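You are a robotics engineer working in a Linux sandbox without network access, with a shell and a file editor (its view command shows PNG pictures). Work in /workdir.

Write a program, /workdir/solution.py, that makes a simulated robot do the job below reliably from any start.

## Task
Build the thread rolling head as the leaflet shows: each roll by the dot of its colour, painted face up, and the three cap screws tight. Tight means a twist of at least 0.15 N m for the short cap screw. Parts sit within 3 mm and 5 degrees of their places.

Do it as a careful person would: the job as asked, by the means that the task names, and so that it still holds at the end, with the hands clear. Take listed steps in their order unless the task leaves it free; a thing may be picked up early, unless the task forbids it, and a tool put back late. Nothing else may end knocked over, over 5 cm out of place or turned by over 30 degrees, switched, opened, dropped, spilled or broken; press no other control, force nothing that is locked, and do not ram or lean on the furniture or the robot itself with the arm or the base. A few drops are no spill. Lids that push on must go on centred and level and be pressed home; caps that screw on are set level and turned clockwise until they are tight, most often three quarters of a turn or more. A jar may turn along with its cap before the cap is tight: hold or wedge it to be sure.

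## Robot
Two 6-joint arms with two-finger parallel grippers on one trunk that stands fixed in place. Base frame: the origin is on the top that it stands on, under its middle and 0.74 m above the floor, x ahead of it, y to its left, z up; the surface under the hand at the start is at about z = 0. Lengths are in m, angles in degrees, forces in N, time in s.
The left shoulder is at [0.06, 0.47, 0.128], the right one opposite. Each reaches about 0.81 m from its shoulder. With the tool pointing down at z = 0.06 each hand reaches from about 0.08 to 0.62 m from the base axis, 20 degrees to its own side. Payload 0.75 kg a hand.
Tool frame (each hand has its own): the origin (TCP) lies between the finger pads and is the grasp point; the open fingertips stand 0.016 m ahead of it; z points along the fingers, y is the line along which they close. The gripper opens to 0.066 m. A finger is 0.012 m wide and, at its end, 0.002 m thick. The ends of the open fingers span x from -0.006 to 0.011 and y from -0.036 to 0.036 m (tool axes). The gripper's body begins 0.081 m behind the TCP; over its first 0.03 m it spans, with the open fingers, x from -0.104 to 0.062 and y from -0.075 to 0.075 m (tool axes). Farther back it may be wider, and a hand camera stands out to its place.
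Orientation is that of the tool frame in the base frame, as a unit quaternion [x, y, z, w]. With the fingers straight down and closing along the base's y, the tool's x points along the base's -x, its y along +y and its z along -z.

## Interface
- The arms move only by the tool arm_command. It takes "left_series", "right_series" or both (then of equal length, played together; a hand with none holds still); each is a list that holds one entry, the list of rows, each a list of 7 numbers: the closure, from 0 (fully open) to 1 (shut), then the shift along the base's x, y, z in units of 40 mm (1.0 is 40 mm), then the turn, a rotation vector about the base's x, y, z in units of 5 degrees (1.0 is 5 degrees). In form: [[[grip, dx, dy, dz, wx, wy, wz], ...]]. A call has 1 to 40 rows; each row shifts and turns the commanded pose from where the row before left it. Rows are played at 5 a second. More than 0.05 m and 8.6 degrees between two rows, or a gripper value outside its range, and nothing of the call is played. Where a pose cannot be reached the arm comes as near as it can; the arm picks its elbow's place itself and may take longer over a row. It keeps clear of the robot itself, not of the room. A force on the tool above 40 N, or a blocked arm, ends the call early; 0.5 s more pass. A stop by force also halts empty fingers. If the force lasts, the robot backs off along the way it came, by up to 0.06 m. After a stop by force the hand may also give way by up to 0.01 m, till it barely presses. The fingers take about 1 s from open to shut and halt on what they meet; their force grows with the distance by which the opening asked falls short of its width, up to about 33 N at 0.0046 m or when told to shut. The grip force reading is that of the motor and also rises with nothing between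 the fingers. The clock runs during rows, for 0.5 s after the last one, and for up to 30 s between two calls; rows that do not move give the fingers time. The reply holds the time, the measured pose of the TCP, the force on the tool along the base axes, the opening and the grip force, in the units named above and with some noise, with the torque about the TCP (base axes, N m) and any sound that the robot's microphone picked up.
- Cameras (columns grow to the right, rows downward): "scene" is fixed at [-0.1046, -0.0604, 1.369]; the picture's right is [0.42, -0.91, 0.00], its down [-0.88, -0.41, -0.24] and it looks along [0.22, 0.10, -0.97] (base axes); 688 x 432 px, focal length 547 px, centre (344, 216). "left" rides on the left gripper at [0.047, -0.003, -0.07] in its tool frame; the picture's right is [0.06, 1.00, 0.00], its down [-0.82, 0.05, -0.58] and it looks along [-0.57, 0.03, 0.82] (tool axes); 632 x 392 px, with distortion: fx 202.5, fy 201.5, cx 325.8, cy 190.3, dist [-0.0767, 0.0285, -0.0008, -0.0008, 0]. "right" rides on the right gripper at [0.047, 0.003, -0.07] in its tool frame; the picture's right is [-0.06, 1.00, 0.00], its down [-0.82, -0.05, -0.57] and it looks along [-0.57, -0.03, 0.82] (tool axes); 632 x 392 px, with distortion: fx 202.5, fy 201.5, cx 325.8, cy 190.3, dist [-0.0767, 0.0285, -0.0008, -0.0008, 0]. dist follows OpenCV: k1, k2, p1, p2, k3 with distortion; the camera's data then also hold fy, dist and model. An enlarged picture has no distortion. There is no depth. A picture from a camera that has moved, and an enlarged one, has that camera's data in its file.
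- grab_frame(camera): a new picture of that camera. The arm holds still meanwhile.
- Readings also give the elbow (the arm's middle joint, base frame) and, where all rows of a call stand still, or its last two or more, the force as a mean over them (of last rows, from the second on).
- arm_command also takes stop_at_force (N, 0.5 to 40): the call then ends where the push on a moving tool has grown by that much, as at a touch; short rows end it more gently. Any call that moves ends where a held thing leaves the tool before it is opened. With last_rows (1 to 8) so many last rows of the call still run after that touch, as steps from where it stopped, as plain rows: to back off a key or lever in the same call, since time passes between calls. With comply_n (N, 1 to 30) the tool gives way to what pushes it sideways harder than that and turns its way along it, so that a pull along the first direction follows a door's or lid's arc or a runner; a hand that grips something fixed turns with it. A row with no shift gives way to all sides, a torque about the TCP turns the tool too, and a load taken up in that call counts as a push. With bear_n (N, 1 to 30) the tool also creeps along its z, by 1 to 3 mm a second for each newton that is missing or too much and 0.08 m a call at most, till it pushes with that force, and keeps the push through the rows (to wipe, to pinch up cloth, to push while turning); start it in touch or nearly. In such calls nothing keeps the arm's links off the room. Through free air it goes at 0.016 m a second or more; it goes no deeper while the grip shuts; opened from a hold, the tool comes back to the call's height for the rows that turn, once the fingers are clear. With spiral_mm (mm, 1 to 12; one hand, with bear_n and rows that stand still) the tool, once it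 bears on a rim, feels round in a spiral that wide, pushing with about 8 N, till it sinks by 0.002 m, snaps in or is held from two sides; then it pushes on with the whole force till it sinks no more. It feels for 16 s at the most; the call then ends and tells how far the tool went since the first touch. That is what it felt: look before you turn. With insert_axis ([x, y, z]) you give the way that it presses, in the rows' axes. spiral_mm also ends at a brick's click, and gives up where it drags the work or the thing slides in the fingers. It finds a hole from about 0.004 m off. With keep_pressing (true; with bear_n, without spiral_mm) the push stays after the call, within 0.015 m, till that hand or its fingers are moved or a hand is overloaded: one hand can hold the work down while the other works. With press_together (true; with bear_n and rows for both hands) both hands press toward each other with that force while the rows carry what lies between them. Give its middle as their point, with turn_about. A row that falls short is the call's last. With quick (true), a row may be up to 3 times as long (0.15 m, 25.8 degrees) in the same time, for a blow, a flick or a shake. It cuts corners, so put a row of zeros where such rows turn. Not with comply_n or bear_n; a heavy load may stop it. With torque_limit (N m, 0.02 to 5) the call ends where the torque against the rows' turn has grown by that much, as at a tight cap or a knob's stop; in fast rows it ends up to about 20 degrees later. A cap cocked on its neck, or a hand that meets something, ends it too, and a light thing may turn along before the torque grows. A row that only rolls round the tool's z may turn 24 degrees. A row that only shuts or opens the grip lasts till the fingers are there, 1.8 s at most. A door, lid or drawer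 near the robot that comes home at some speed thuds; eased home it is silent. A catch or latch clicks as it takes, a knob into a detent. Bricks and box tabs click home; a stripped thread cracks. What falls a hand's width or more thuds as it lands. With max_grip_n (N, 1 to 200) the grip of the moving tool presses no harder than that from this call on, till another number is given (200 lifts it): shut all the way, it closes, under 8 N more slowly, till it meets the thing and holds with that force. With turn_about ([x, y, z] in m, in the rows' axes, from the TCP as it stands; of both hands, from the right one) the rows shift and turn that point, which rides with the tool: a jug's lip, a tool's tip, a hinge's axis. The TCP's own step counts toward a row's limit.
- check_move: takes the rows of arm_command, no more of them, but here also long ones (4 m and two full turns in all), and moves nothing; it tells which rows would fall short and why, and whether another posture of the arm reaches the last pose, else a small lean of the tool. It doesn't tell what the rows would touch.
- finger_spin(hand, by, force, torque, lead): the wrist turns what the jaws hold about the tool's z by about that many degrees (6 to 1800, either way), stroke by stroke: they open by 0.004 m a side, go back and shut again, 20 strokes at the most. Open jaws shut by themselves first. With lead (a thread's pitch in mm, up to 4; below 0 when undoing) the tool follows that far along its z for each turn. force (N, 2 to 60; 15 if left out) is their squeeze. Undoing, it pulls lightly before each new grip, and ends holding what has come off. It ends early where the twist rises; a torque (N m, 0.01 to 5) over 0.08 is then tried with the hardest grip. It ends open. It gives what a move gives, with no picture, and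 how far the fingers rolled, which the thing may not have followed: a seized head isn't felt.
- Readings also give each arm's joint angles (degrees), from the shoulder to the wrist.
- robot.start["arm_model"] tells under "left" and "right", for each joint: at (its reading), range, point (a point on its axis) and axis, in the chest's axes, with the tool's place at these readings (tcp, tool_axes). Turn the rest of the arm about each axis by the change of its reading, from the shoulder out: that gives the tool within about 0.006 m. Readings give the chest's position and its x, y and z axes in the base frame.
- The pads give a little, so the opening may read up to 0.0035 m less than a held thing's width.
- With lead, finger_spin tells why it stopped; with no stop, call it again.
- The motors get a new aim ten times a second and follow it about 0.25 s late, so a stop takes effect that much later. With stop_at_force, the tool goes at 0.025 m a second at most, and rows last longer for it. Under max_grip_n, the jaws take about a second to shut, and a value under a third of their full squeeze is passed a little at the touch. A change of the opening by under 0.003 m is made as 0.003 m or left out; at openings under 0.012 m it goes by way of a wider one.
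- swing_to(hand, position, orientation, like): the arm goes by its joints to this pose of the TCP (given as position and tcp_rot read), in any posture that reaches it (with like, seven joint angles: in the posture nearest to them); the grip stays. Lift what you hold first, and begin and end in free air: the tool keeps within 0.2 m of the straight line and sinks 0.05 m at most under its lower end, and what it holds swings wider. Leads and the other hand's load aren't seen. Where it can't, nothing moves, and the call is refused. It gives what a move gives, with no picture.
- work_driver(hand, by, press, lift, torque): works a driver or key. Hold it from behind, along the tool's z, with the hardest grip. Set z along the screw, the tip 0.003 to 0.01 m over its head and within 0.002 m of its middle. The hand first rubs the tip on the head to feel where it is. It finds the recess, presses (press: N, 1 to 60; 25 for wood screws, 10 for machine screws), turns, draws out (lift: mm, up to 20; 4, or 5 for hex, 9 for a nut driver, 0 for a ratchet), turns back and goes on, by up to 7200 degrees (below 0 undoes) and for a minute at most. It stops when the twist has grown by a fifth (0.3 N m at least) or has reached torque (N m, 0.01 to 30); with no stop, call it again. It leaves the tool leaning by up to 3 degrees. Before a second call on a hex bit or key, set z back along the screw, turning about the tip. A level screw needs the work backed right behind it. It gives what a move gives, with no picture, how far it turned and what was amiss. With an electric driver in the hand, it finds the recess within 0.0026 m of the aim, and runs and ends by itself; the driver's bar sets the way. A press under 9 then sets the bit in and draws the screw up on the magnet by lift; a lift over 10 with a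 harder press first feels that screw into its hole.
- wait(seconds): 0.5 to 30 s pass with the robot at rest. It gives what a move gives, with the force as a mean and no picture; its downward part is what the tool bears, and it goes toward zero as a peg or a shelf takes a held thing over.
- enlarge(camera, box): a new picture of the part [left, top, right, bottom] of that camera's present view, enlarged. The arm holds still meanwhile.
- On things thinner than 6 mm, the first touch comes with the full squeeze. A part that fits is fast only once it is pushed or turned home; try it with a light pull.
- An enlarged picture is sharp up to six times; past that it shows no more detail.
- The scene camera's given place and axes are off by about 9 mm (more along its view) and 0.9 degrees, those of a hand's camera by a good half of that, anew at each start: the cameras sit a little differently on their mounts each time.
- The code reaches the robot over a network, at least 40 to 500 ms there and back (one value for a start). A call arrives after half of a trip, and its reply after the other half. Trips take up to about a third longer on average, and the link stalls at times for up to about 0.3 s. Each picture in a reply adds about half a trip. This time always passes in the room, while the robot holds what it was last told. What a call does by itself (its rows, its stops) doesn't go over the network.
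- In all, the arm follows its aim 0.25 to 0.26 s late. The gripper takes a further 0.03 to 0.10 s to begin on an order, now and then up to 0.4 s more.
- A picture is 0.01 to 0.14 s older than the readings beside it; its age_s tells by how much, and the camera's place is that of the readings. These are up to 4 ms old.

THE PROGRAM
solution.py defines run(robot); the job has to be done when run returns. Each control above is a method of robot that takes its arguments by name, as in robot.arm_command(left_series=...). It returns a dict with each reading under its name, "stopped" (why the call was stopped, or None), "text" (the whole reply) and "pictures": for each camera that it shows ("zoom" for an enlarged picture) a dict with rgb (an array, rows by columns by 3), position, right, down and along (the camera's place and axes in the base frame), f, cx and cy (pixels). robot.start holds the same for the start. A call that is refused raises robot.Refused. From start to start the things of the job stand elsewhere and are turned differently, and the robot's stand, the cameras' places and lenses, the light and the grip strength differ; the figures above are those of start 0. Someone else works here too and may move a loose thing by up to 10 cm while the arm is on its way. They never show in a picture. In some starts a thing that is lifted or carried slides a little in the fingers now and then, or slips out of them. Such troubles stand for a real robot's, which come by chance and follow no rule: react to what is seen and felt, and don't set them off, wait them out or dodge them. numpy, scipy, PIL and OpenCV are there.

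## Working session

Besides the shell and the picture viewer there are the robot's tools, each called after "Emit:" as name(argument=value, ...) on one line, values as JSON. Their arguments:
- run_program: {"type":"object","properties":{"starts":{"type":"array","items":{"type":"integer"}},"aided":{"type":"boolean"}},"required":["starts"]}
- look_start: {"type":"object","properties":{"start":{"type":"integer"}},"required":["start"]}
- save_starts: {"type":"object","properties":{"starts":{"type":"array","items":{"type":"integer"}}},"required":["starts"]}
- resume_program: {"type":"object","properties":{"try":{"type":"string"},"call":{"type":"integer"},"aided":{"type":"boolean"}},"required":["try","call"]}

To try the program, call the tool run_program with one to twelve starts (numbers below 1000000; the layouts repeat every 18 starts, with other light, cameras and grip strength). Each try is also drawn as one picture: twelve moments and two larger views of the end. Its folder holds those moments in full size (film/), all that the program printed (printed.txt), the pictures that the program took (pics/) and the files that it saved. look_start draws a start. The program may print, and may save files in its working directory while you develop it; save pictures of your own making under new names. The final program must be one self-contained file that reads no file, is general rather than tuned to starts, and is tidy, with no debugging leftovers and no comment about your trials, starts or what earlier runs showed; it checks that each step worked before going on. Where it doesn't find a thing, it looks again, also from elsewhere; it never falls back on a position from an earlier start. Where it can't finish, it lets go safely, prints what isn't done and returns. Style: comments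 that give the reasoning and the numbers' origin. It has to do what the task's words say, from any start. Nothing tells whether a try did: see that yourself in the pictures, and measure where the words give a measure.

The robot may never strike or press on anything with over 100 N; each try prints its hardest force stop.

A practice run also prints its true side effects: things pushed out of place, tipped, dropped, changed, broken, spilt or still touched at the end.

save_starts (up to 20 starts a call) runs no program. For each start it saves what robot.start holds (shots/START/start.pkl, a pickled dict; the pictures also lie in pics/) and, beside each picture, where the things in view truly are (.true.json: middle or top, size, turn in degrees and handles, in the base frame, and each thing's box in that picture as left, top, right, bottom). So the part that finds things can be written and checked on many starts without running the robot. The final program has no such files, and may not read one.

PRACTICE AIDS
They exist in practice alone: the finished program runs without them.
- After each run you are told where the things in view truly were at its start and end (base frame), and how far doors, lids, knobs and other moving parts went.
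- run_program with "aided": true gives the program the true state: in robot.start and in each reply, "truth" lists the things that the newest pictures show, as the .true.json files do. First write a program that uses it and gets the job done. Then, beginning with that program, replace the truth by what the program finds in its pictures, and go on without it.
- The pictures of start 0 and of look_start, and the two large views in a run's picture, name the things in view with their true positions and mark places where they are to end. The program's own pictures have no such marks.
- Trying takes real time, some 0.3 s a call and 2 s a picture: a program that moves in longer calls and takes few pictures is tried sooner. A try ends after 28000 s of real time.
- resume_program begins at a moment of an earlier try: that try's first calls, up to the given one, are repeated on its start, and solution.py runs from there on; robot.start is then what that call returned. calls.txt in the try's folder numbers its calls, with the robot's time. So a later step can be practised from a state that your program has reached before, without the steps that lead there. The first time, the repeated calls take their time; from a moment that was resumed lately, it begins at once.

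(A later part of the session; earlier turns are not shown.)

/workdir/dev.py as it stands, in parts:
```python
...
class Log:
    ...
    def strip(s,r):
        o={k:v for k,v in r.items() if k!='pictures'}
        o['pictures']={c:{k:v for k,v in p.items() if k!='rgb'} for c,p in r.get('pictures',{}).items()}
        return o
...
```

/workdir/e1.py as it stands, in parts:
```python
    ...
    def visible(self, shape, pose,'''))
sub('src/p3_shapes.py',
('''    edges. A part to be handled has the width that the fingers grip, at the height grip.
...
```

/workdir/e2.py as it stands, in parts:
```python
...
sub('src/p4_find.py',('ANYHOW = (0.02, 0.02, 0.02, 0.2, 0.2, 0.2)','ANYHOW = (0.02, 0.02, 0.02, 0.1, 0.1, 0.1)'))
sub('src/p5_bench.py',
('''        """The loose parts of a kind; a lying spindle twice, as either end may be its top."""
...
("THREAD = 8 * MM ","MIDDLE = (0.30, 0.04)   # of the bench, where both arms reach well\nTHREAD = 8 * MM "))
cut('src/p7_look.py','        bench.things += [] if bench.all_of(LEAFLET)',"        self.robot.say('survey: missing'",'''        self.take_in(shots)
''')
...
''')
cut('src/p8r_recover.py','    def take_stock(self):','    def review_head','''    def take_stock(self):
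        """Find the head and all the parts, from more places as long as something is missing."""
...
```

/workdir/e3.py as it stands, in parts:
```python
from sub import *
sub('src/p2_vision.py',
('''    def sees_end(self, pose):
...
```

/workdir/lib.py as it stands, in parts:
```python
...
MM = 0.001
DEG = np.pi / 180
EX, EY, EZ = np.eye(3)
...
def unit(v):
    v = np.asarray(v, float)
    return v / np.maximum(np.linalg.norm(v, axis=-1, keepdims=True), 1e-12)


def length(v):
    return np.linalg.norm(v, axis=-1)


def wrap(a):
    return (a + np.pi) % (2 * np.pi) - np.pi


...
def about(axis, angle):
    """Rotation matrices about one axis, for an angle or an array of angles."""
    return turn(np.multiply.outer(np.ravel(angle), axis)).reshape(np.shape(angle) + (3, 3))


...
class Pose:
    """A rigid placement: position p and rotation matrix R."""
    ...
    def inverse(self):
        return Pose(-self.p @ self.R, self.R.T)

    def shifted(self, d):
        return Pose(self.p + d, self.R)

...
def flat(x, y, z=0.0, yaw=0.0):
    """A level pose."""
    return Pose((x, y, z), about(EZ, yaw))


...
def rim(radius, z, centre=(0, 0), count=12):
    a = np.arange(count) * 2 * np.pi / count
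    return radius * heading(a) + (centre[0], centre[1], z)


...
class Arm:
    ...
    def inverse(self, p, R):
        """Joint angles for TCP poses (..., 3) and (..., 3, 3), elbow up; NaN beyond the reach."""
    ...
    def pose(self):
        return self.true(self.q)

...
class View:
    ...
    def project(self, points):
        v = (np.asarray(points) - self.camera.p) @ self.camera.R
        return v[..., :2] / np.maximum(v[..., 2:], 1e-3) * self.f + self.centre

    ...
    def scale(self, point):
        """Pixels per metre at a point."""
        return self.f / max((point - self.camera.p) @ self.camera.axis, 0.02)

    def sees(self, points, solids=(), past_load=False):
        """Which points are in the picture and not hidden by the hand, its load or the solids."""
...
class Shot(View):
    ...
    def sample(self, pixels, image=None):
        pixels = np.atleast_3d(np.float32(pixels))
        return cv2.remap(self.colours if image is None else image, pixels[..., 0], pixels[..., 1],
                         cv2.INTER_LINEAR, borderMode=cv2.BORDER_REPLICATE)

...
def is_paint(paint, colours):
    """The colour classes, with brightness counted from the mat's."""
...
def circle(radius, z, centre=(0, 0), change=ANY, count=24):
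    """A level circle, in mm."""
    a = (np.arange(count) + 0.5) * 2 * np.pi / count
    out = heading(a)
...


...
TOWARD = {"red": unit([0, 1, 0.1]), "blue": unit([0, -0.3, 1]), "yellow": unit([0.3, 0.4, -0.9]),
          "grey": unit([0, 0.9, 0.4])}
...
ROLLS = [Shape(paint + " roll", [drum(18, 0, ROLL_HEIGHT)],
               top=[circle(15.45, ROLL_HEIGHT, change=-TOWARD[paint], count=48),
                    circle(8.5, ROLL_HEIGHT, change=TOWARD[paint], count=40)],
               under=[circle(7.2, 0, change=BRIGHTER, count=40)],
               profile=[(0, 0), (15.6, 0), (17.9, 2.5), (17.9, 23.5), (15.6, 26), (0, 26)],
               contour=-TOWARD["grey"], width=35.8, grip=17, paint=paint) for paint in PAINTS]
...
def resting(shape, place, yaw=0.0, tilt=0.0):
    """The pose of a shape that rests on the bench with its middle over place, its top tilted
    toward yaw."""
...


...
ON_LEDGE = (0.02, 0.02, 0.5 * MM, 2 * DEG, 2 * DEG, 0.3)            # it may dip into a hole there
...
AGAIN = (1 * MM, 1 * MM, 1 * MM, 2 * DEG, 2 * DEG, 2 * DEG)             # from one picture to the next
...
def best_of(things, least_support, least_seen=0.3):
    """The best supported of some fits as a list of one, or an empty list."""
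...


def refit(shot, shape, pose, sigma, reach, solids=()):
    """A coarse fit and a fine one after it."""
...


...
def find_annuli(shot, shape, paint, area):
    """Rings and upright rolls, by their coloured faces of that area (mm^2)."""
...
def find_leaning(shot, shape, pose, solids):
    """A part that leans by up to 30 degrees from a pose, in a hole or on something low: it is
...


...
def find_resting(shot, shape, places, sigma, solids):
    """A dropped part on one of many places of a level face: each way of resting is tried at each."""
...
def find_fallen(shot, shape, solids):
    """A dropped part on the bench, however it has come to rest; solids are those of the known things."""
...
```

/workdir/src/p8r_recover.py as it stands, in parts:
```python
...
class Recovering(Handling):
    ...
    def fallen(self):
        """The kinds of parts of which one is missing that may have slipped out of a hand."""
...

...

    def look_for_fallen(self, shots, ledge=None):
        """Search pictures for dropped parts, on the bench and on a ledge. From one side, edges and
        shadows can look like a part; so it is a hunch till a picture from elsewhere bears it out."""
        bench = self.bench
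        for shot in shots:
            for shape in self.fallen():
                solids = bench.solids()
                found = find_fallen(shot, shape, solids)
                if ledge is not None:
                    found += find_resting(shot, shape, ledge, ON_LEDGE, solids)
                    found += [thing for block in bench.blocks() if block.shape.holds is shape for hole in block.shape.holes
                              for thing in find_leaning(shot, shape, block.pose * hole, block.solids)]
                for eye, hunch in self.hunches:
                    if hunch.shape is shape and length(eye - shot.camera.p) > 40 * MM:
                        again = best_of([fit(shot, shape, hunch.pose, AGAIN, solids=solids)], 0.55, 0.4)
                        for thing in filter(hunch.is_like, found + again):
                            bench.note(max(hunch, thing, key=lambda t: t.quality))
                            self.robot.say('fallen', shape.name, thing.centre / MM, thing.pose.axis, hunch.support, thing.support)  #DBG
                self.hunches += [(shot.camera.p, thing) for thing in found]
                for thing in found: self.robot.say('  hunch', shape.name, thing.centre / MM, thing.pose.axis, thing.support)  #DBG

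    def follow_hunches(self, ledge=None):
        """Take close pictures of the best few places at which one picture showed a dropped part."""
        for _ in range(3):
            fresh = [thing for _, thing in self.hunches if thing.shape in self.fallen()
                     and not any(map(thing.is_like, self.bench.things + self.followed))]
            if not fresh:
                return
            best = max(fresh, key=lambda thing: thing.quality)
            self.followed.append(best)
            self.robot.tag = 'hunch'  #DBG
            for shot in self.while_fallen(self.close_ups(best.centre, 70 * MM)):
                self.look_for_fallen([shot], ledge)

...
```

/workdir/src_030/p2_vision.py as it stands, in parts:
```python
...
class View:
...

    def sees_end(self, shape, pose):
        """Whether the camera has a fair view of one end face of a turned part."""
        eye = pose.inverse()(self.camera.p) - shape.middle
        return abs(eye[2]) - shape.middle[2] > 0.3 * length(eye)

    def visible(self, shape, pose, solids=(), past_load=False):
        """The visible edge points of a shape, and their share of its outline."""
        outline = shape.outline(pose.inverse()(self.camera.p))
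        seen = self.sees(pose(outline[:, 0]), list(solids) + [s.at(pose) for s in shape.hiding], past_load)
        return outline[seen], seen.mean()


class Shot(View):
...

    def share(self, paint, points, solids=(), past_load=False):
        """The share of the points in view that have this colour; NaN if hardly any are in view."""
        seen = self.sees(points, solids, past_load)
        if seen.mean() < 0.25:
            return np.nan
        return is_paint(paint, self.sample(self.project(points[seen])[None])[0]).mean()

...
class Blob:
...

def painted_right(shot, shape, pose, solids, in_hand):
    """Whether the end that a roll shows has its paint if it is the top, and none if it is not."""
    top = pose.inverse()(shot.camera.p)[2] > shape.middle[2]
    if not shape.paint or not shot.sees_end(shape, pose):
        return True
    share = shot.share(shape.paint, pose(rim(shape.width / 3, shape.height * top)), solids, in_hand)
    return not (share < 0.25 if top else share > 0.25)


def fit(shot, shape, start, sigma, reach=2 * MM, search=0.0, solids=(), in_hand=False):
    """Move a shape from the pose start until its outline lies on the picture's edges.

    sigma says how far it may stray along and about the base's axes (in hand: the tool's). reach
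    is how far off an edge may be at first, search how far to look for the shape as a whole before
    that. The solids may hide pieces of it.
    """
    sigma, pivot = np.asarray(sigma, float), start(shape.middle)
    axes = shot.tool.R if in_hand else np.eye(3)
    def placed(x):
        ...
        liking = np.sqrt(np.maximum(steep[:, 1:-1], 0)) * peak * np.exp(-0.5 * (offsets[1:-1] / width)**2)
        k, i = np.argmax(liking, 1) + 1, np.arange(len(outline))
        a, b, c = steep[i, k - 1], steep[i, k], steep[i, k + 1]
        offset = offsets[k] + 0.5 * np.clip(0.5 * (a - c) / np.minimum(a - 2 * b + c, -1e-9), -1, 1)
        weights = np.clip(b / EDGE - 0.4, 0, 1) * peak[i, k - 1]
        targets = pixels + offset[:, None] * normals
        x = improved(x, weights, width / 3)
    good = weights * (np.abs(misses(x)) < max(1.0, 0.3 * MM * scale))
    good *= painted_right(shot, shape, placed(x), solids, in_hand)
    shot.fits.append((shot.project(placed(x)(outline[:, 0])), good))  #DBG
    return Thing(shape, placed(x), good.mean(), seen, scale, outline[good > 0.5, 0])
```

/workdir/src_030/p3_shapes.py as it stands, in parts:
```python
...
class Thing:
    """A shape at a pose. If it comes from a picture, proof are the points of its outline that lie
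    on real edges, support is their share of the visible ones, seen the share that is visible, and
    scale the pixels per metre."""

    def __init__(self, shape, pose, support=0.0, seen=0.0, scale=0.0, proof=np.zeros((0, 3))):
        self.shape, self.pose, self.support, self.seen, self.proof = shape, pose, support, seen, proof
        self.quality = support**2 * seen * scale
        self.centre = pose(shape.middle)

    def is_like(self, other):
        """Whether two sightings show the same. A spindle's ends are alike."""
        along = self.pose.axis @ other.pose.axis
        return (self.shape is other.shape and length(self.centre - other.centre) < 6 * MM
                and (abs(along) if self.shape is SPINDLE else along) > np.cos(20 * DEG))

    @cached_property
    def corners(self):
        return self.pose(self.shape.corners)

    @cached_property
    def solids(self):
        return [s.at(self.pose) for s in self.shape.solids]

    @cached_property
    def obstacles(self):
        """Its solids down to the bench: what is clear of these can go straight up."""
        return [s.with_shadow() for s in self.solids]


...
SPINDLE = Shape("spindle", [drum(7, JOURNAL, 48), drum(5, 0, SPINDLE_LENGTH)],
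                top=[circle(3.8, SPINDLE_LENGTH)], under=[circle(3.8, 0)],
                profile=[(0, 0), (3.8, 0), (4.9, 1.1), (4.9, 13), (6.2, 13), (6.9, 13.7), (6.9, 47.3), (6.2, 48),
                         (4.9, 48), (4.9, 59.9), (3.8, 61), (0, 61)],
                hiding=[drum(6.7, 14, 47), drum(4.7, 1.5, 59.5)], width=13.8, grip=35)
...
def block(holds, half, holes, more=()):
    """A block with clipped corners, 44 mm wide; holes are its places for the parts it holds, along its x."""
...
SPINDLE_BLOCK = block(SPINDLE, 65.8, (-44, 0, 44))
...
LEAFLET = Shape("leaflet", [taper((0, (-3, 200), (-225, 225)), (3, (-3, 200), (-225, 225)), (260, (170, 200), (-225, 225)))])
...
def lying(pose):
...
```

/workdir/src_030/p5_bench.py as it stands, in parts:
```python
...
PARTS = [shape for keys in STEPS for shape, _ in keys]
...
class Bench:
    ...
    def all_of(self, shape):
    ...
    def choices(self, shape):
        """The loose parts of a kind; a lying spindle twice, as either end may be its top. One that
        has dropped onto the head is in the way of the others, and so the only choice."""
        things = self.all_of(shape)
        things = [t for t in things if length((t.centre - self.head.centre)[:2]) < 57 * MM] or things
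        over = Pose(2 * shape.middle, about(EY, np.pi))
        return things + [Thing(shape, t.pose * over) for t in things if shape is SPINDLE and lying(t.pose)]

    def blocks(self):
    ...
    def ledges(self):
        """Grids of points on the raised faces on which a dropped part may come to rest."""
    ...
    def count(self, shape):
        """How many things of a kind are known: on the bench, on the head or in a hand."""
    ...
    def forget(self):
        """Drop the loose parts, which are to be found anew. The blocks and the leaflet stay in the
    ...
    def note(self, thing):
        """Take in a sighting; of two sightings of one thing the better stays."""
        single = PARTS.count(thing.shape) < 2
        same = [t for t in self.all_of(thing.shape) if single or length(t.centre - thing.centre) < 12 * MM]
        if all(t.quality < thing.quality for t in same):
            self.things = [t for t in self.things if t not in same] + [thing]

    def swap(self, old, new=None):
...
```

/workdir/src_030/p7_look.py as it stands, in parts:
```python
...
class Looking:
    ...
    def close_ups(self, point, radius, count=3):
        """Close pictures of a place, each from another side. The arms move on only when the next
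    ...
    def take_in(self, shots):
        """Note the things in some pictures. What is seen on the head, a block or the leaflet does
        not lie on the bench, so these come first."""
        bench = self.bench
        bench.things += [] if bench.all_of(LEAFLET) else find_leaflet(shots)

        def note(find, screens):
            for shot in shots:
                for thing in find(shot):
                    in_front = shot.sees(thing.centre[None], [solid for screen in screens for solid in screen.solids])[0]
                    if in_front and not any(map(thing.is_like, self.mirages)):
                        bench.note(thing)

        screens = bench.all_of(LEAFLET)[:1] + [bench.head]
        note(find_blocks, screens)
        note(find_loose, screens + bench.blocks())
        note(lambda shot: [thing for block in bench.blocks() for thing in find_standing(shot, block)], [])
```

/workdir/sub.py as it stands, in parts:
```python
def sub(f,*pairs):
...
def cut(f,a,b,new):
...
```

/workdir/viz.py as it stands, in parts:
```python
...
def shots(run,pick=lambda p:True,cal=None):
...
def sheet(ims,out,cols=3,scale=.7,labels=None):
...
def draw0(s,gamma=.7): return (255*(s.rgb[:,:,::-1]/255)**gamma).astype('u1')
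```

View /workdir/v/a.png

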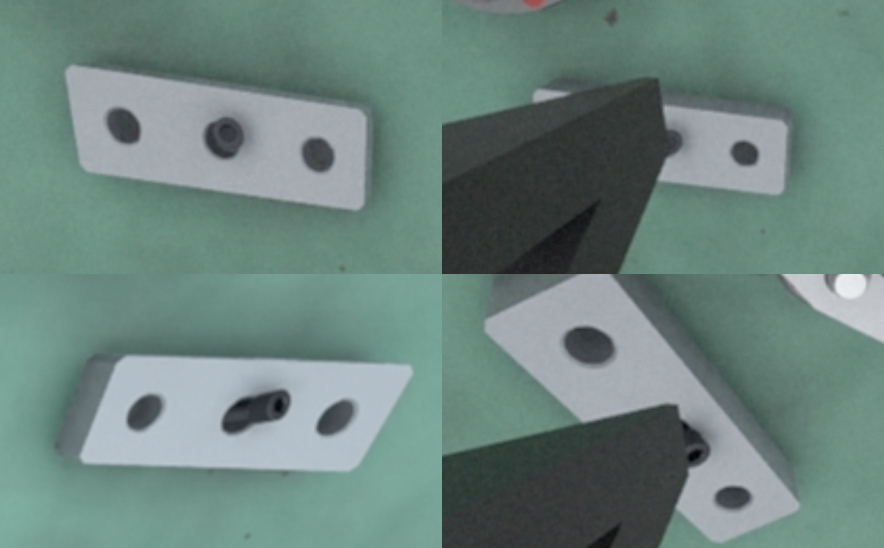

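```bash
cd /workdir; python3 - <<'E'
from sub import sub, cut
cut('src/p2_vision.py','def painted_right','def fit(','''def right_way_round(shot, shape, pose, solids, in_hand=False):
    """Whether the end that a roll shows has its paint if it is the top, and none if it is not;
    None if the picture does not tell."""
    if not shape.paint:
        return True
    eye = pose.inverse()(shot.camera.p) - shape.middle
    share = shot.share(shape.paint, pose(rim(shape.width / 3, shape.height * (eye[2] > 0))), solids, in_hand)
    if np.isnan(share) or abs(eye[2]) - shape.middle[2] < 0.2 * length(eye):
        return None
    return bool((share > 0.25) == (eye[2] > 0))


''')
cut('src/p2_vision.py','    def sees_end','    def visible','')
sub('src/p2_vision.py',('good *= painted_right(shot, shape, placed(x), solids, in_hand)','good *= right_way_round(shot, shape, placed(x), solids, in_hand) is not False'))
sub('src/p3_shapes.py',('''        """Whether two sightings show the same. A spindle's ends are alike."""
        along = self.pose.axis @ other.pose.axis
        return (self.shape is other.shape and length(self.centre - other.centre) < 6 * MM
                and (abs(along) if self.shape is SPINDLE else along) > np.cos(20 * DEG))
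''','''        """Whether two sightings show the same, be it end for end."""
        return (self.shape is other.shape and length(self.centre - other.centre) < 6 * MM
                and abs(self.pose.axis @ other.pose.axis) > np.cos(20 * DEG))

    def flipped(self):
        """The same part, taken end for end."""
        return Thing(self.shape, self.pose * Pose(2 * self.shape.middle, about(EY, np.pi)))
'''))
sub('src/p5_bench.py',('''        over = Pose(2 * shape.middle, about(EY, np.pi))
        return things + [Thing(shape, t.pose * over) for t in things if shape is SPINDLE and lying(t.pose)]
''','''        return things + [t.flipped() for t in things if shape is SPINDLE and lying(t.pose)]
'''),
('''        """Take in a sighting; of two sightings of one thing the better stays."""
        single = PARTS.count(thing.shape) < 2
        same = [t for t in self.all_of(thing.shape) if single or length(t.centre - thing.centre) < 12 * MM]
        if all(t.quality < thing.quality for t in same):
            self.things = [t for t in self.things if t not in same] + [thing]
''','''        """Take in a sighting. Of two sightings of one thing the better stays, and of one more than
        there are things of the kind the worst goes."""
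        kind = self.all_of(thing.shape)
        same = [t for t in kind if length(t.centre - thing.centre) < 12 * MM]
        if not same and len(kind) >= max(PARTS.count(thing.shape), 1):
            same = [min(kind, key=lambda t: t.quality)]
        if all(t.quality < thing.quality for t in same):
            self.things = [t for t in self.things if t not in same] + [thing]
'''))
sub('src/p7_look.py',('''        """Note the things in some pictures. What is seen on the head, a block or the leaflet does
        not lie on the bench, so these come first."""''','''        """Note the things in some pictures. What is seen on the robot, the head, a block or the
        leaflet does not lie on the bench, so these come first."""'''),
('screens = bench.all_of(LEAFLET)[:1] + [bench.head]','screens = bench.fixed + bench.all_of(LEAFLET)[:1] + [bench.head]'))
cut('src/p8r_recover.py','    def look_for_fallen','    def follow_hunches','''    def look_for_fallen(self, shots, ledge=None):
        """Search pictures for dropped parts, on the bench and on a ledge. From one side, edges and
        shadows can look like a part; so it is a hunch till a picture from elsewhere bears it out
        and, for a roll, shows which end is which."""
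        bench = self.bench
        for shot in shots:
            for shape in self.fallen():
                solids = bench.solids()
                found = find_fallen(shot, shape, solids)
                if ledge is not None:
                    found += find_resting(shot, shape, ledge, ON_LEDGE, solids)
                    found += [thing for block in bench.all_of(SPINDLE_BLOCK) * (shape is SPINDLE) for hole in block.shape.holes
                              for thing in find_leaning(shot, shape, block.pose * hole, block.solids)]
                for eye, hunch in self.hunches:
                    if hunch.shape is shape and length(eye - shot.camera.p) > 40 * MM:
                        again = [fit(shot, shape, t.pose, AGAIN, solids=solids) for t in (hunch, hunch.flipped())]
                        for thing in filter(hunch.is_like, found + best_of(again, 0.55, 0.4)):
                            told = [t for t, sure in ((hunch, hunch.sure), (thing, thing.sure)) if sure]
                            if told:
                                bench.note(max(told, key=lambda t: t.quality))
                            self.robot.say('fallen', shape.name, thing.centre / MM, thing.pose.axis, hunch.support, thing.support, len(told))  #DBG
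                self.hunches += [(shot.camera.p, thing) for thing in found]
                for thing in found: self.robot.say('  hunch', shape.name, thing.centre / MM, thing.pose.axis, thing.support)  #DBG

''')
sub('src/p8r_recover.py',('''                            told = [t for t, sure in ((hunch, hunch.sure), (thing, thing.sure)) if sure]
                            if told:
                                bench.note(max(told, key=lambda t: t.quality))
''','''                            for sighting in (hunch, thing):
                                if sighting.sure:
                                    bench.note(sighting)
'''),(', thing.support, len(told))',', thing.support, hunch.sure, thing.sure)'),
('self.close_ups(best.centre, 70 * MM)','self.close_ups(best.centre, 70 * MM, count=5)'))
sub('src/p2_vision.py',('''    good *= right_way_round(shot, shape, placed(x), solids, in_hand) is not False
''','''    sure = right_way_round(shot, shape, placed(x), solids, in_hand)
    good *= sure is not False
'''),('outline[good > 0.5, 0])','outline[good > 0.5, 0], sure)'))
sub('src/p3_shapes.py',('''    on real edges, support is their share of the visible ones, seen the share that is visible, and
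    scale the pixels per metre."""

    def __init__(self, shape, pose, support=0.0, seen=0.0, scale=0.0, proof=np.zeros((0, 3))):
        self.shape, self.pose, self.support, self.seen, self.proof = shape, pose, support, seen, proof
        self.quality = support**2 * seen * scale
''','''    on real edges, support is their share of the visible ones, seen the share that is visible,
    scale the pixels per metre, and sure tells whether its ends cannot have been mixed up."""

    def __init__(self, shape, pose, support=0.0, seen=0.0, scale=0.0, proof=np.zeros((0, 3)), sure=True):
        self.shape, self.pose, self.support, self.seen, self.proof = shape, pose, support, seen, proof
        self.quality, self.sure = support**2 * seen * scale, sure
'''))
E
./build.sh m_job.py; grep -n "sees_end\|painted_right" src/*.py; cat > t16.py <<'E'
from viz import *; from t11 import ck
import sys,time,lib
def go(run,n,b,word,ledges=True):
    J=ck(run,n); J.hunches=[]; J.followed=[]; J.mirages=[]
    lg,notes,A,S=shots(run,lambda p:n<p['i']<b)
    T=[t for l in lg[n+4:b] for t in l[2].get('truth') or [] if word in t['name'] and 'block' not in t['name']]
    T={(tuple(t['centre']),t['tilt'],t['yaw']) for t in T}
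    for a in A.values(): a.robot.say=lambda *a:None
    J.robot.say=lambda *a:(print('   ',s.p['i'],*[np.round(x,2) if isinstance(x,(np.ndarray,float)) else x for x in a]) if a[0].strip() in('hunch','fallen') else None)
    for a in J.arms: a.held=None
    J.bench.forget(); J.take_in(S[:18]); F=J.fallen(); print(run,n,[s.name for s in F],T); t0=time.time(); L=list(J.bench.ledges()); k=0
    for s in S:
        if not J.fallen(): print('  done',[(np.round(t.centre/MM),np.round(t.pose.axis,2)) for f in F for t in J.bench.all_of(f)]); break
        if s.p['tag']=='ledge' and k<12: J.look_for_fallen([s],L[k//4]); k+=1
        else: J.look_for_fallen([s])
    print('  time',(time.time()-t0))
    return J
if __name__=='__main__':
    go('runs/030_start210',247,350,'red'); go('runs/030_start211',279,350,'red'); go('runs/030_start206',285,322,'red'); go('runs/030_start209',201,350,'spindle'); go('runs/030_start202',185,300,'spindle')
E
python3 t16.py 2>&1 | cut -c1-150 | awk '{k=$2$3$4$5$6; if(k!=p)print; p=k}'
```

```text
runs/030_start210 247 ['red roll'] {((0.203, 0.019, 0.018), 90, 126.0)}
    257   hunch red roll [196.68  20.73  18.  ] [-0.81 -0.58 -0.  ] 0.82
    258   hunch red roll [196.79  20.4   18.  ] [-0.8 -0.6 -0. ] 0.72
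    261 fallen red roll [196.93  21.04  17.32] [-0.81 -0.59 -0.  ] 0.82 0.58 True True
    261 fallen red roll [196.97  20.88  17.13] [-0.8 -0.6 -0. ] 0.72 0.58 True True
  done [(array([197.,  21.,  18.]), array([-0.81, -0.58, -0.  ]))]
  time 1.0913219451904297
runs/030_start211 279 ['red roll'] {((0.233, 0.012, 0.018), 90, 172.0)}
    313   hunch red roll [242.58  12.66  18.05] [-0.13 -0.99 -0.  ] 0.78
    324 fallen red roll [240.96  12.38  17.42] [-0.14 -0.99 -0.05] 0.78 0.58 None True
  done [(array([241.,  12.,  17.]), array([-0.14, -0.99, -0.05]))]
  time 9.563887357711792
runs/030_start206 285 ['red roll'] {((0.232, -0.057, 0.018), 90, 168.0)}
    295   hunch red roll [234.03 -58.43  17.98] [-0.19 -0.98 -0.  ] 0.82
    295   hunch red roll [234.03 -58.44  17.98] [-0.19 -0.98 -0.  ] 0.82
    299 fallen red roll [234.21 -58.45  17.99] [-0.19 -0.98 -0.  ] 0.82 0.7 True True
    299 fallen red roll [234.2  -58.46  17.99] [-0.19 -0.98 -0.  ] 0.82 0.7 True True
    299 fallen red roll [234.23 -58.54  17.66] [-0.19 -0.98 -0.01] 0.82 0.65 True True
    299 fallen red roll [234.21 -58.45  17.99] [-0.19 -0.98 -0.  ] 0.82 0.7 True True
    299 fallen red roll [234.2  -58.46  17.99] [-0.19 -0.98 -0.  ] 0.82 0.7 True True
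    299 fallen red roll [234.23 -58.53  17.64] [-0.19 -0.98 -0.02] 0.82 0.65 True True
    299   hunch red roll [234.21 -58.45  17.99] [-0.19 -0.98 -0.  ] 0.7
    299   hunch red roll [234.2  -58.46  17.99] [-0.19 -0.98 -0.  ] 0.7
  done [(array([234., -58.,  18.]), array([-0.19, -0.98, -0.  ]))]
  time 1.858325719833374
runs/030_start209 201 ['spindle'] {((0.428, 0.301, 0.014), 91, 180.0), ((0.314, 0.201, 0.029), 91, -11.0), ((0.426, 0.304, 0.035), 94, -179.0), ((0.14
    216   hunch spindle [137.4    9.14   7.  ] [0.79 0.62 0.  ] 1.0
    217   hunch spindle [137.67   9.19   7.  ] [0.78 0.62 0.  ] 1.0
    230 fallen spindle [135.47  10.61   7.  ] [0.8  0.61 0.  ] 1.0 1.0 True True
    230 fallen spindle [138.08   7.64   7.  ] [-0.8 -0.6  0. ] 1.0 0.63 True True
    230 fallen spindle [137.95   7.75   6.37] [ 0.79  0.61 -0.03] 1.0 0.65 True True
    230 fallen spindle [135.47  10.61   7.  ] [0.8  0.61 0.  ] 1.0 1.0 True True
    230 fallen spindle [138.08   7.64   7.  ] [-0.8 -0.6  0. ] 1.0 0.63 True True
    230 fallen spindle [137.93   7.72   6.43] [ 0.79  0.61 -0.03] 1.0 0.64 True True
    230   hunch spindle [135.47  10.61   7.  ] [0.8  0.61 0.  ] 1.0
    230   hunch spindle [138.08   7.64   7.  ] [-0.8 -0.6  0. ] 0.63
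    231 fallen spindle [138.88   7.77   6.35] [-0.8  -0.6   0.01] 1.0 0.72 True True
    231 fallen spindle [139.04   7.87   6.38] [-0.8  -0.6   0.01] 1.0 0.76 True True
    236 fallen spindle [136.73   9.26   7.12] [-0.8 -0.6 -0. ] 1.0 0.92 True True
    236 fallen spindle [136.75   9.33   7.16] [0.8 0.6 0. ] 1.0 0.91 True True
    236 fallen spindle [136.84   9.93   7.7 ] [-0.8 -0.6 -0. ] 1.0 0.92 True True
    240 fallen spindle [137.26   9.52   6.7 ] [0.8  0.59 0.01] 1.0 0.67 True True
    240 fallen spindle [137.39   9.6    6.81] [0.8  0.59 0.01] 1.0 0.68 True True
    242 fallen spindle [137.24   9.6    6.63] [-0.79 -0.61 -0.02] 1.0 0.7 True True
    242 fallen spindle [136.96  10.26   7.47] [-0.8  -0.6  -0.01] 1.0 0.63 True True
    242 fallen spindle [137.37   8.96   5.85] [0.8  0.6  0.01] 0.63 0.77 True True
    246 fallen spindle [136.56   9.36   6.86] [0.8  0.6  0.01] 1.0 0.7 True True
    246 fallen spindle [136.6    9.41   6.94] [0.8  0.6  0.01] 1.0 0.67 True True
    246 fallen spindle [136.57   9.43   6.96] [-0.8  -0.6  -0.01] 1.0 0.74 True True
    268 fallen spindle [138.97   7.63   6.21] [ 0.81  0.59 -0.01] 0.63 0.6 True True
    303 fallen spindle [137.43   9.32   6.95] [0.8  0.6  0.01] 1.0 0.66 True True
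    303 fallen spindle [137.53   9.29   7.04] [0.8  0.6  0.01] 1.0 0.66 True True
    303 fallen spindle [137.91   9.18   7.4 ] [0.81 0.59 0.01] 0.63 0.64 True True
    307 fallen spindle [137.34   9.26   6.88] [-0.79 -0.61 -0.02] 1.0 0.65 True True
    307 fallen spindle [137.26   9.14   7.11] [0.79 0.61 0.01] 1.0 0.66 True True
    307 fallen spindle [138.33   6.86   6.79] [ 0.81  0.59 -0.01] 0.63 0.55 True True
    312 fallen spindle [138.17   8.03   7.01] [ 0.78  0.63 -0.  ] 1.0 0.55 True True
    312 fallen spindle [138.49   7.5    6.62] [-0.8  -0.61 -0.  ] 1.0 0.72 True True
    312 fallen spindle [138.59   7.36   6.73] [-0.8 -0.6 -0. ] 0.63 0.69 True True
    313 fallen spindle [138.8    7.57   6.58] [-0.79 -0.61  0.01] 1.0 0.7 True True
    313 fallen spindle [138.85   7.51   6.77] [ 0.8   0.61 -0.  ] 1.0 0.66 True True
    313 fallen spindle [135.22  12.42   7.17] [-0.8 -0.6  0. ] 1.0 0.61 True True
    313 fallen spindle [138.92   7.5    6.66] [ 0.8  0.6 -0. ] 0.63 0.67 True True
    340 fallen spindle [136.31   9.43   6.75] [-0.79 -0.61  0.  ] 1.0 0.66 True True
    340 fallen spindle [136.21   9.55   6.72] [ 0.8  0.6 -0. ] 1.0 0.75 True True
  time 30.925072193145752
runs/030_start202 185 ['spindle'] {((0.192, 0.108, 0.052), 0, -159.0), ((0.324, 0.061, 0.007), 90, -55.0), ((0.314, 0.075, 0.007), 90, -58.0)}
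    196   hunch spindle [313.7   59.7    6.99] [-0.89 -0.45  0.  ] 0.62
    197   hunch spindle [309.76  64.37   7.01] [-0.77 -0.64  0.  ] 0.64
    210   hunch spindle [ 428.86 -578.42    7.  ] [-0.14 -0.99 -0.  ] 0.63
    226 fallen spindle [315.37  58.16   6.99] [-0.85 -0.53  0.  ] 0.62 0.63 True True
    226 fallen spindle [312.98  60.2    6.15] [-0.89 -0.46 -0.01] 0.62 0.58 True True
    226 fallen spindle [308.97  64.78   6.12] [-0.75 -0.66 -0.  ] 0.64 0.68 True True
    226   hunch spindle [315.37  58.16   6.99] [-0.85 -0.53  0.  ] 0.63
    230 fallen spindle [313.77  58.59   7.41] [ 0.88  0.48 -0.01] 0.62 0.6 True True
    230 fallen spindle [315.19  58.95   6.63] [-0.86 -0.51 -0.01] 0.63 0.68 True True
    236 fallen spindle [314.15  59.06   6.73] [-0.9  -0.44  0.  ] 0.62 0.66 True True
    236 fallen spindle [309.21  65.04   7.15] [ 0.74  0.67 -0.04] 0.64 0.62 True True
    236 fallen spindle [315.94  57.21   6.87] [-0.85 -0.52 -0.01] 0.63 0.65 True True
    243 fallen spindle [314.53  60.35   6.81] [ 0.89  0.45 -0.03] 0.62 0.58 True True
    243 fallen spindle [310.12  64.87   7.26] [-0.75 -0.66 -0.  ] 0.64 0.58 True True
    243 fallen spindle [315.48  58.93   7.6 ] [-0.86 -0.51  0.06] 0.63 0.61 True True
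    251   hunch spindle [324.12  57.91   7.  ] [0.79 0.61 0.  ] 1.0
    254 fallen spindle [313.6   59.23   6.98] [-0.87 -0.49  0.  ] 0.62 0.66 True True
    254 fallen spindle [309.67  64.82   7.36] [0.75 0.66 0.01] 0.64 0.62 True True
    254 fallen spindle [314.48  58.46   6.47] [-0.84 -0.55 -0.  ] 0.63 0.67 True True
    254 fallen spindle [323.02  57.43   7.  ] [0.79 0.61 0.  ] 1.0 1.0 True True
    254   hunch spindle [323.02  57.43   7.  ] [0.79 0.61 0.  ] 1.0
  done [(array([310.,  64.,   7.]), array([-0.77, -0.64,  0.  ])), (array([324.,  58.,   7.]), array([0.79, 0.61, 0.  ]))]
  time 26.761310577392578
```

```bash
cd /workdir; grep -E "hunch|fallen spindle \[3|perched. spindle 0\.[6-9]|STOCK" runs/030_start209/say.txt | awk -F'[][ ]' '$2>201' | cut -c1-110 | grep -v "\[13" | head; cat > t17.py <<'E'
from viz import *; from t11 import ck
ims=[]
for run,n,calls,c,ax in (('runs/030_start210',247,(257,258,261,281,290),(197,21,18),(.81,.59,0)),('runs/030_start211',279,(290,294,308,309,313,320,322,324),(241.5,13.3,18),(.13,.99,0)),('runs/030_start206',285,(295,299,313),(234,-58.5,18),(.19,.98,0))):
    J=ck(run,n); lg,notes,A,S=shots(run,lambda p:n<p['i']<n+50)
    for a in A.values(): a.robot.say=lambda *a:None
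    for a in J.arms: a.held=None
    J.bench.forget(); J.take_in(S[:18])
    for s in S:
        if s.p['i'] not in calls: continue
        shape=ROLLS[0]; pose=resting(shape,np.array(c)*MM,np.arctan2(ax[1],ax[0]),np.pi/2)
        eye=pose.inverse()(s.camera.p)-shape.middle
        pts=pose(rim(shape.width/3,shape.height*(eye[2]>0))); seen=s.sees(pts,J.bench.solids())
        col=s.sample(s.project(pts)[None])[0]
        print(run[-3:],s.p['i'],round((abs(eye[2])-.013)/length(eye),2),eye[2]>0,seen.mean().round(2),np.round(np.median(col[seen],0),2) if seen.any() else None,is_paint('red',col[seen]).mean().round(2) if seen.any() else None)
        k=s.project(np.array(c)*MM); z=min(2200/s.scale(np.array(c)*MM)*2.4,6); im=draw0(s)
        for p,v in zip(s.project(pts),seen): cv2.circle(im,tuple(p.astype(int)),0,(0,255,255) if v else (255,0,0),-1)
        ims.append(cv2.warpAffine(im,np.float32([[z,0,316-z*k[0]],[0,z,196-z*k[1]]]),(632,392))); cv2.putText(ims[-1],str(s.p['i']),(5,40),0,1.3,(255,255,255),2)
sheet(ims,'v/a.png',4,.45)
E
python3 t17.py
```

```text
[337 526s] STOCK ['spindle']
[400 639s]   hunch spindle [423.4 296.1   7. ] [ 0. -1.  0.] 1.0
[400 639s]   hunch spindle [423.4 297.5   7. ] [ 0. -1.  0.] 1.0
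[400 639s]   hunch spindle [423.6 298.    7. ] [ 0. -1.  0.] 1.0
[400 639s]   hunch spindle [423.5 298.1   7. ] [ 0. -1.  0.] 1.0
210 257 0.39 True 1.0 [-1.23  0.78 -0.18] 0.0
210 258 0.39 True 1.0 [-1.24  0.76 -0.17] 0.0
210 261 0.23 True 1.0 [-0.92  0.33 -0.18] 0.0
210 281 0.38 True 1.0 [-1.35  0.82 -0.2 ] 0.0
210 290 0.23 True 1.0 [-1.1   0.56 -0.17] 0.08
211 290 0.54 True 0.42 [-1.27 -0.22 -0.13] 0.0
211 294 0.51 True 0.25 [-1.08 -0.21 -0.12] 0.0
211 308 0.4 False 1.0 [-1.09  0.72 -0.19] 0.17
211 309 0.4 False 1.0 [-1.06  0.72 -0.19] 0.17
211 313 -0.05 False 0.75 [-0.29 -0.12 -0.09] 0.0
211 320 -0.06 True 1.0 [-0.52 -0.14 -0.11] 0.0
211 322 0.58 True 0.08 [-0.72 -0.05 -0.16] 0.0
211 324 0.48 True 0.42 [-1.51 -0.2  -0.13] 0.0
206 295 0.62 True 1.0 [-0.61 -0.34 -0.18] 0.0
206 299 0.57 True 1.0 [-0.62 -0.35 -0.18] 0.0
206 313 0.27 False 1.0 [-0.59  0.44 -0.17] 0.5
```

View /workdir/v/a.png

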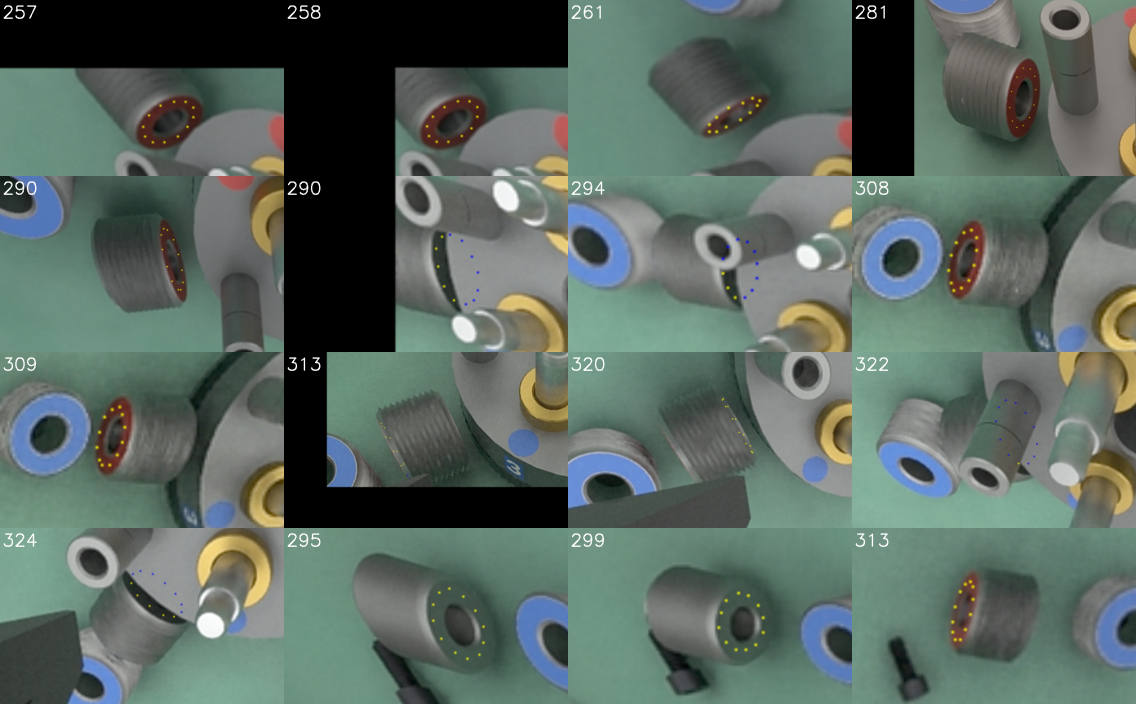

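```bash
cd /workdir; python3 - <<'E'
from sub import sub, cut
cut('src/p2_vision.py','def right_way_round','def fit(','''def right_way_round(shot, shape, pose, solids, in_hand=False):
    """Whether the end that a roll shows has its paint if it is the top, and none if it is not;
    None if the picture does not tell. The end may lie in deep shade, so only its hue counts:
    paint has 0.3 and more of its own, bare steel that mirrors the room or the mat about none."""
    if not shape.paint:
        return True
    eye = pose.inverse()(shot.camera.p) - shape.middle
    face = pose(rim(shape.width / 3, shape.height * (eye[2] > 0)))
    seen = shot.sees(face, solids, in_hand)
    if seen.mean() < 0.25 or abs(eye[2]) - shape.middle[2] < 0.2 * length(eye):
        return None
    hue = np.median(shot.sample(shot.project(face[seen])[None])[0, :, 1:] @ TOWARD[shape.paint][1:])
    shot.hue = hue  #DBG
    return None if 0.12 < hue < 0.25 else bool((hue > 0.2) == (eye[2] > 0))


''')
sub('src/p2_vision.py',('''    def share(self, paint, points, solids=(), past_load=False):''','''    def share(self, paint, points):'''),('seen = self.sees(points, solids, past_load)\n        if seen.mean() < 0.25:\n            return np.nan','seen = self.sees(points)\n        if seen.mean() < 0.25:\n            return np.nan'))
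E
grep -n "\.share(" src/*.py | cut -c1-150; ./build.sh m_job.py; cat > t18.py <<'E'
# hue of roll ends over logged pictures, by truth
from viz import *
import glob,collections
H=collections.defaultdict(list)
for run in sorted(glob.glob('runs/027_*'))[::2]:
    lg,notes,A,S=shots(run,lambda p:p['tag'] and 'roll' in p['tag'])
    for s in S:
        for shape in ROLLS:
            for f in find_annuli(s,shape,shape.paint,520): right_way_round(s,shape,f.pose,[]); H[shape.paint].append(s.hue)
for k,v in H.items(): print(k,len(v),np.percentile(v,[0,5,50,100]).round(2))
E
python3 t18.py; sed -i "s/; go('runs\/030_start209.*//" t16.py; python3 t16.py 2>&1 | cut -c1-150 | awk '{k=$2$3$4$5$6; if(k!=p)print; p=k}'; python3 pv.py runs/030_start209 v/b.png 248 250 252 254
```

```text
src/p4_find.py:57:        if shot.share(paint, face) > 0.7:
src/p4_find.py:66:        if shot.share("pale", blob.centre * (1, 1, 0) + rim(31 * MM, PLATE_TOP * MM, count=24)) >= 0.35:
src/p4_find.py:96:        if 20 * MM < blob.length < 48 * MM and shot.share("mat", blob.centre + rim(21 * MM, 0, count=24)) > 0.5:
src/p4_find.py:119:            if ends[0] and (ends[1] if shape is SPINDLE_BLOCK else shot.share("yellow", handle) > 0.5):
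src/p4_find.py:154:        if 50 * MM < blob.length < 72 * MM and blob.width < 16 * MM and shot.share("grey", blob.points) > 0.4:
red 6 [0.97 0.97 0.99 1.01]
yellow 7 [1.1  1.1  1.13 1.19]
blue 6 [0.63 0.63 0.64 0.65]
runs/030_start210 247 ['red roll'] {((0.203, 0.019, 0.018), 90, 126.0)}
    257   hunch red roll [197.08  20.99  17.99] [ 0.81  0.59 -0.  ] 0.92
    258   hunch red roll [197.08  20.86  17.99] [ 0.81  0.59 -0.  ] 0.9
    261 fallen red roll [196.91  21.38  17.99] [0.81 0.59 0.  ] 0.92 0.86 True True
    261 fallen red roll [196.99  20.93  17.29] [0.8  0.59 0.01] 0.92 0.85 True True
    261 fallen red roll [196.91  21.38  17.99] [0.81 0.59 0.  ] 0.9 0.86 True True
    261 fallen red roll [197.01  20.88  17.23] [0.81 0.59 0.01] 0.9 0.85 True True
    261   hunch red roll [196.91  21.38  17.99] [0.81 0.59 0.  ] 0.86
  done [(array([197.,  21.,  18.]), array([ 0.81,  0.59, -0.  ]))]
  time 1.056175708770752
runs/030_start211 279 ['red roll'] {((0.233, 0.012, 0.018), 90, 172.0)}
    304   hunch red roll [240.92  13.46  18.  ] [-0.13 -0.99  0.  ] 0.74
    305   hunch red roll [241.22  13.48  17.99] [-0.14 -0.99  0.  ] 0.79
    308 fallen red roll [240.87  14.03  18.  ] [-0.13 -0.99  0.  ] 0.74 0.77 True True
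    308 fallen red roll [240.84  14.    18.04] [-0.13 -0.99  0.  ] 0.74 0.77 True True
    308 fallen red roll [240.87  14.03  18.  ] [-0.13 -0.99  0.  ] 0.79 0.77 True True
    308 fallen red roll [240.9   14.02  17.96] [-0.14 -0.99  0.  ] 0.79 0.77 True True
    308   hunch red roll [240.87  14.03  18.  ] [-0.13 -0.99  0.  ] 0.77
  done [(array([241.,  13.,  18.]), array([-0.14, -0.99,  0.  ]))]
  time 5.2727439403533936
runs/030_start206 285 ['red roll'] {((0.232, -0.057, 0.018), 90, 168.0)}
    295   hunch red roll [234.03 -58.43  17.98] [-0.19 -0.98 -0.  ] 0.82
    295   hunch red roll [234.03 -58.44  17.98] [-0.19 -0.98 -0.  ] 0.82
    299 fallen red roll [234.21 -58.45  17.99] [-0.19 -0.98 -0.  ] 0.82 0.7 True True
    299 fallen red roll [234.2  -58.46  17.99] [-0.19 -0.98 -0.  ] 0.82 0.7 True True
    299 fallen red roll [234.23 -58.54  17.66] [-0.19 -0.98 -0.01] 0.82 0.65 True True
    299 fallen red roll [234.21 -58.45  17.99] [-0.19 -0.98 -0.  ] 0.82 0.7 True True
    299 fallen red roll [234.2  -58.46  17.99] [-0.19 -0.98 -0.  ] 0.82 0.7 True True
    299 fallen red roll [234.23 -58.53  17.64] [-0.19 -0.98 -0.02] 0.82 0.65 True True
    299   hunch red roll [234.21 -58.45  17.99] [-0.19 -0.98 -0.  ] 0.7
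    299   hunch red roll [234.2  -58.46  17.99] [-0.19 -0.98 -0.  ] 0.7
  done [(array([234., -58.,  18.]), array([-0.19, -0.98, -0.  ]))]
  time 2.0134708881378174
```

View /workdir/v/b.png

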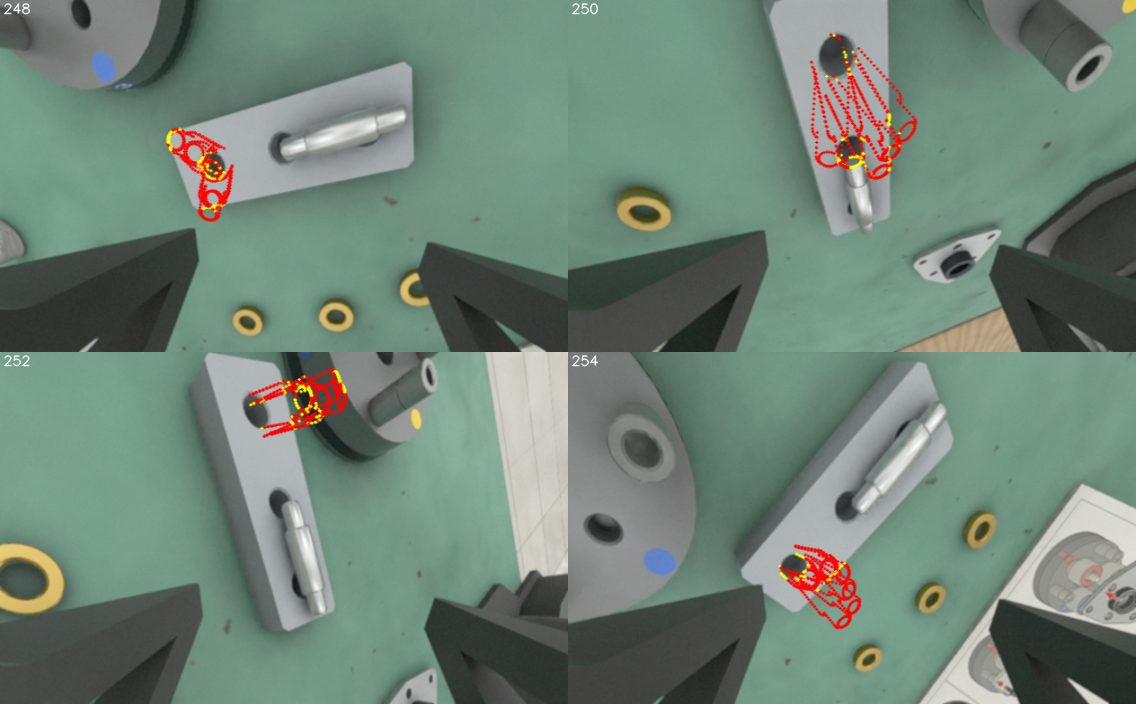

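```bash
cd /workdir; cat > t19.py <<'E'
from viz import *; from t11 import ck
ims=[]
for run,n,b in (('runs/030_start209',201,262),('runs/028_start77',278,330),('runs/028_start75',154,205)):
    J=ck(run,n); lg,notes,A,S=shots(run,lambda p:n<p['i']<b)
    for a in A.values(): a.robot.say=lambda *a:None
    for a in J.arms: a.held=None
    J.bench.forget(); J.take_in(S[:18])
    T=[t for l in lg[n+4:b] for t in l[2].get('truth') or []]
    body=[t for t in T if 'body' in t['name']][-1]; sp=[t for t in T if t['name']=='roll spindle' and t['centre'][2]>.02 and t['tilt']>45][-1]
    h=J.bench.head.pose; dy=wrap(3*(h.yaw-body['yaw']*DEG+np.pi/2))/3
    M=flat(*h.p[:2],0,dy)*flat(-body['centre'][0],-body['centre'][1])
    c=M(np.array(sp['centre'])); print(run,sp['centre'],sp['tilt'],sp['yaw'],dy/DEG)
    pose=resting(SPINDLE,c,(sp['yaw']-90)*DEG+dy,np.pi/2); pose=pose.shifted((c[2]-.007)*EZ)
    for s in S:
        if s.p['tag']!='ledge' or not s.sees(c[None])[0]: continue
        f=refit(s,SPINDLE,pose,ON_LEDGE,3*MM,J.bench.solids())
        up=unit(s.camera.p-c); side=unit(np.cross(pose.axis,up))
        prof=np.array([np.median(s.sample(s.project(c+np.outer(np.linspace(-.014,.014,15),pose.axis)+d*MM*side)[None])[0,:,0]) for d in range(-10,11,1)])
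        print(s.p['i'],round(f.support,2),round(f.seen,2),np.round((f.centre-c)/MM,1),(prof*100).astype(int))
        k=s.project(c); z=min(5500/s.scale(c),6); s.fits=s.fits[-1:]
        ims.append(cv2.warpAffine(draw0(s),np.float32([[z,0,316-z*k[0]],[0,z,196-z*k[1]]]),(632,392)))
sheet(ims[:16],'v/a.png',4,.45)
E
python3 t19.py | sed 's/  */ /g'
```

```text
runs/030_start209 [0.314, 0.201, 0.029] 91 -11.0 -0.08521071252262835
242 0.62 0.65 [ 1.3 2. -0.8] [ 21 33 35 35 51 67 74 74 70 60 46 23 3 -8 -10 -12 -23 -42
 -46 -32 -13]
244 0.75 0.91 [-0.2 -1.1 0.5] [ 32 30 27 21 28 51 70 76 74 69 59 42 21 2 -5 -5 -5 -18
 -23 -16 -2]
248 0.45 1.0 [-1.8 -0.4 -0.3] [ 0 -5 -3 4 14 27 52 64 69 71 69 64 52 23 0 -5 -4 -8 -1 4 10]
250 0.69 0.91 [ 0.3 -1.4 0.5] [ -4 -13 -15 -4 3 6 19 47 65 68 73 66 62 56 39 9 -1 4
 9 11 14]
252 0.73 1.0 [ 1.4 -0.3 0.1] [-45 -59 -40 -18 -7 0 4 13 35 52 63 70 70 62 56 31 21 30
 30 17 -2]
254 0.76 0.93 [-0.3 -0.8 2. ] [ 26 23 21 18 38 64 72 74 71 68 59 39 13 -3 -4 -4 -21 -46
 -34 -15 -2]Traceback (most recent call last):
  File "/workdir/t19.py", line 7, in <module>
    J.bench.forget(); J.take_in(S[:18])
                      ~~~~~~~~~^^^^^^^^
  File "/workdir/lib.py", line 1741, in take_in
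    note(find_blocks, screens)
    ~~~~^^^^^^^^^^^^^^^^^^^^^^
  File "/workdir/lib.py", line 1737, in note
    if in_front and not any(map(thing.is_like, self.mirages)):
                                               ^^^^^^^^^^^^
AttributeError: 'Job' object has no attribute 'mirages'
```

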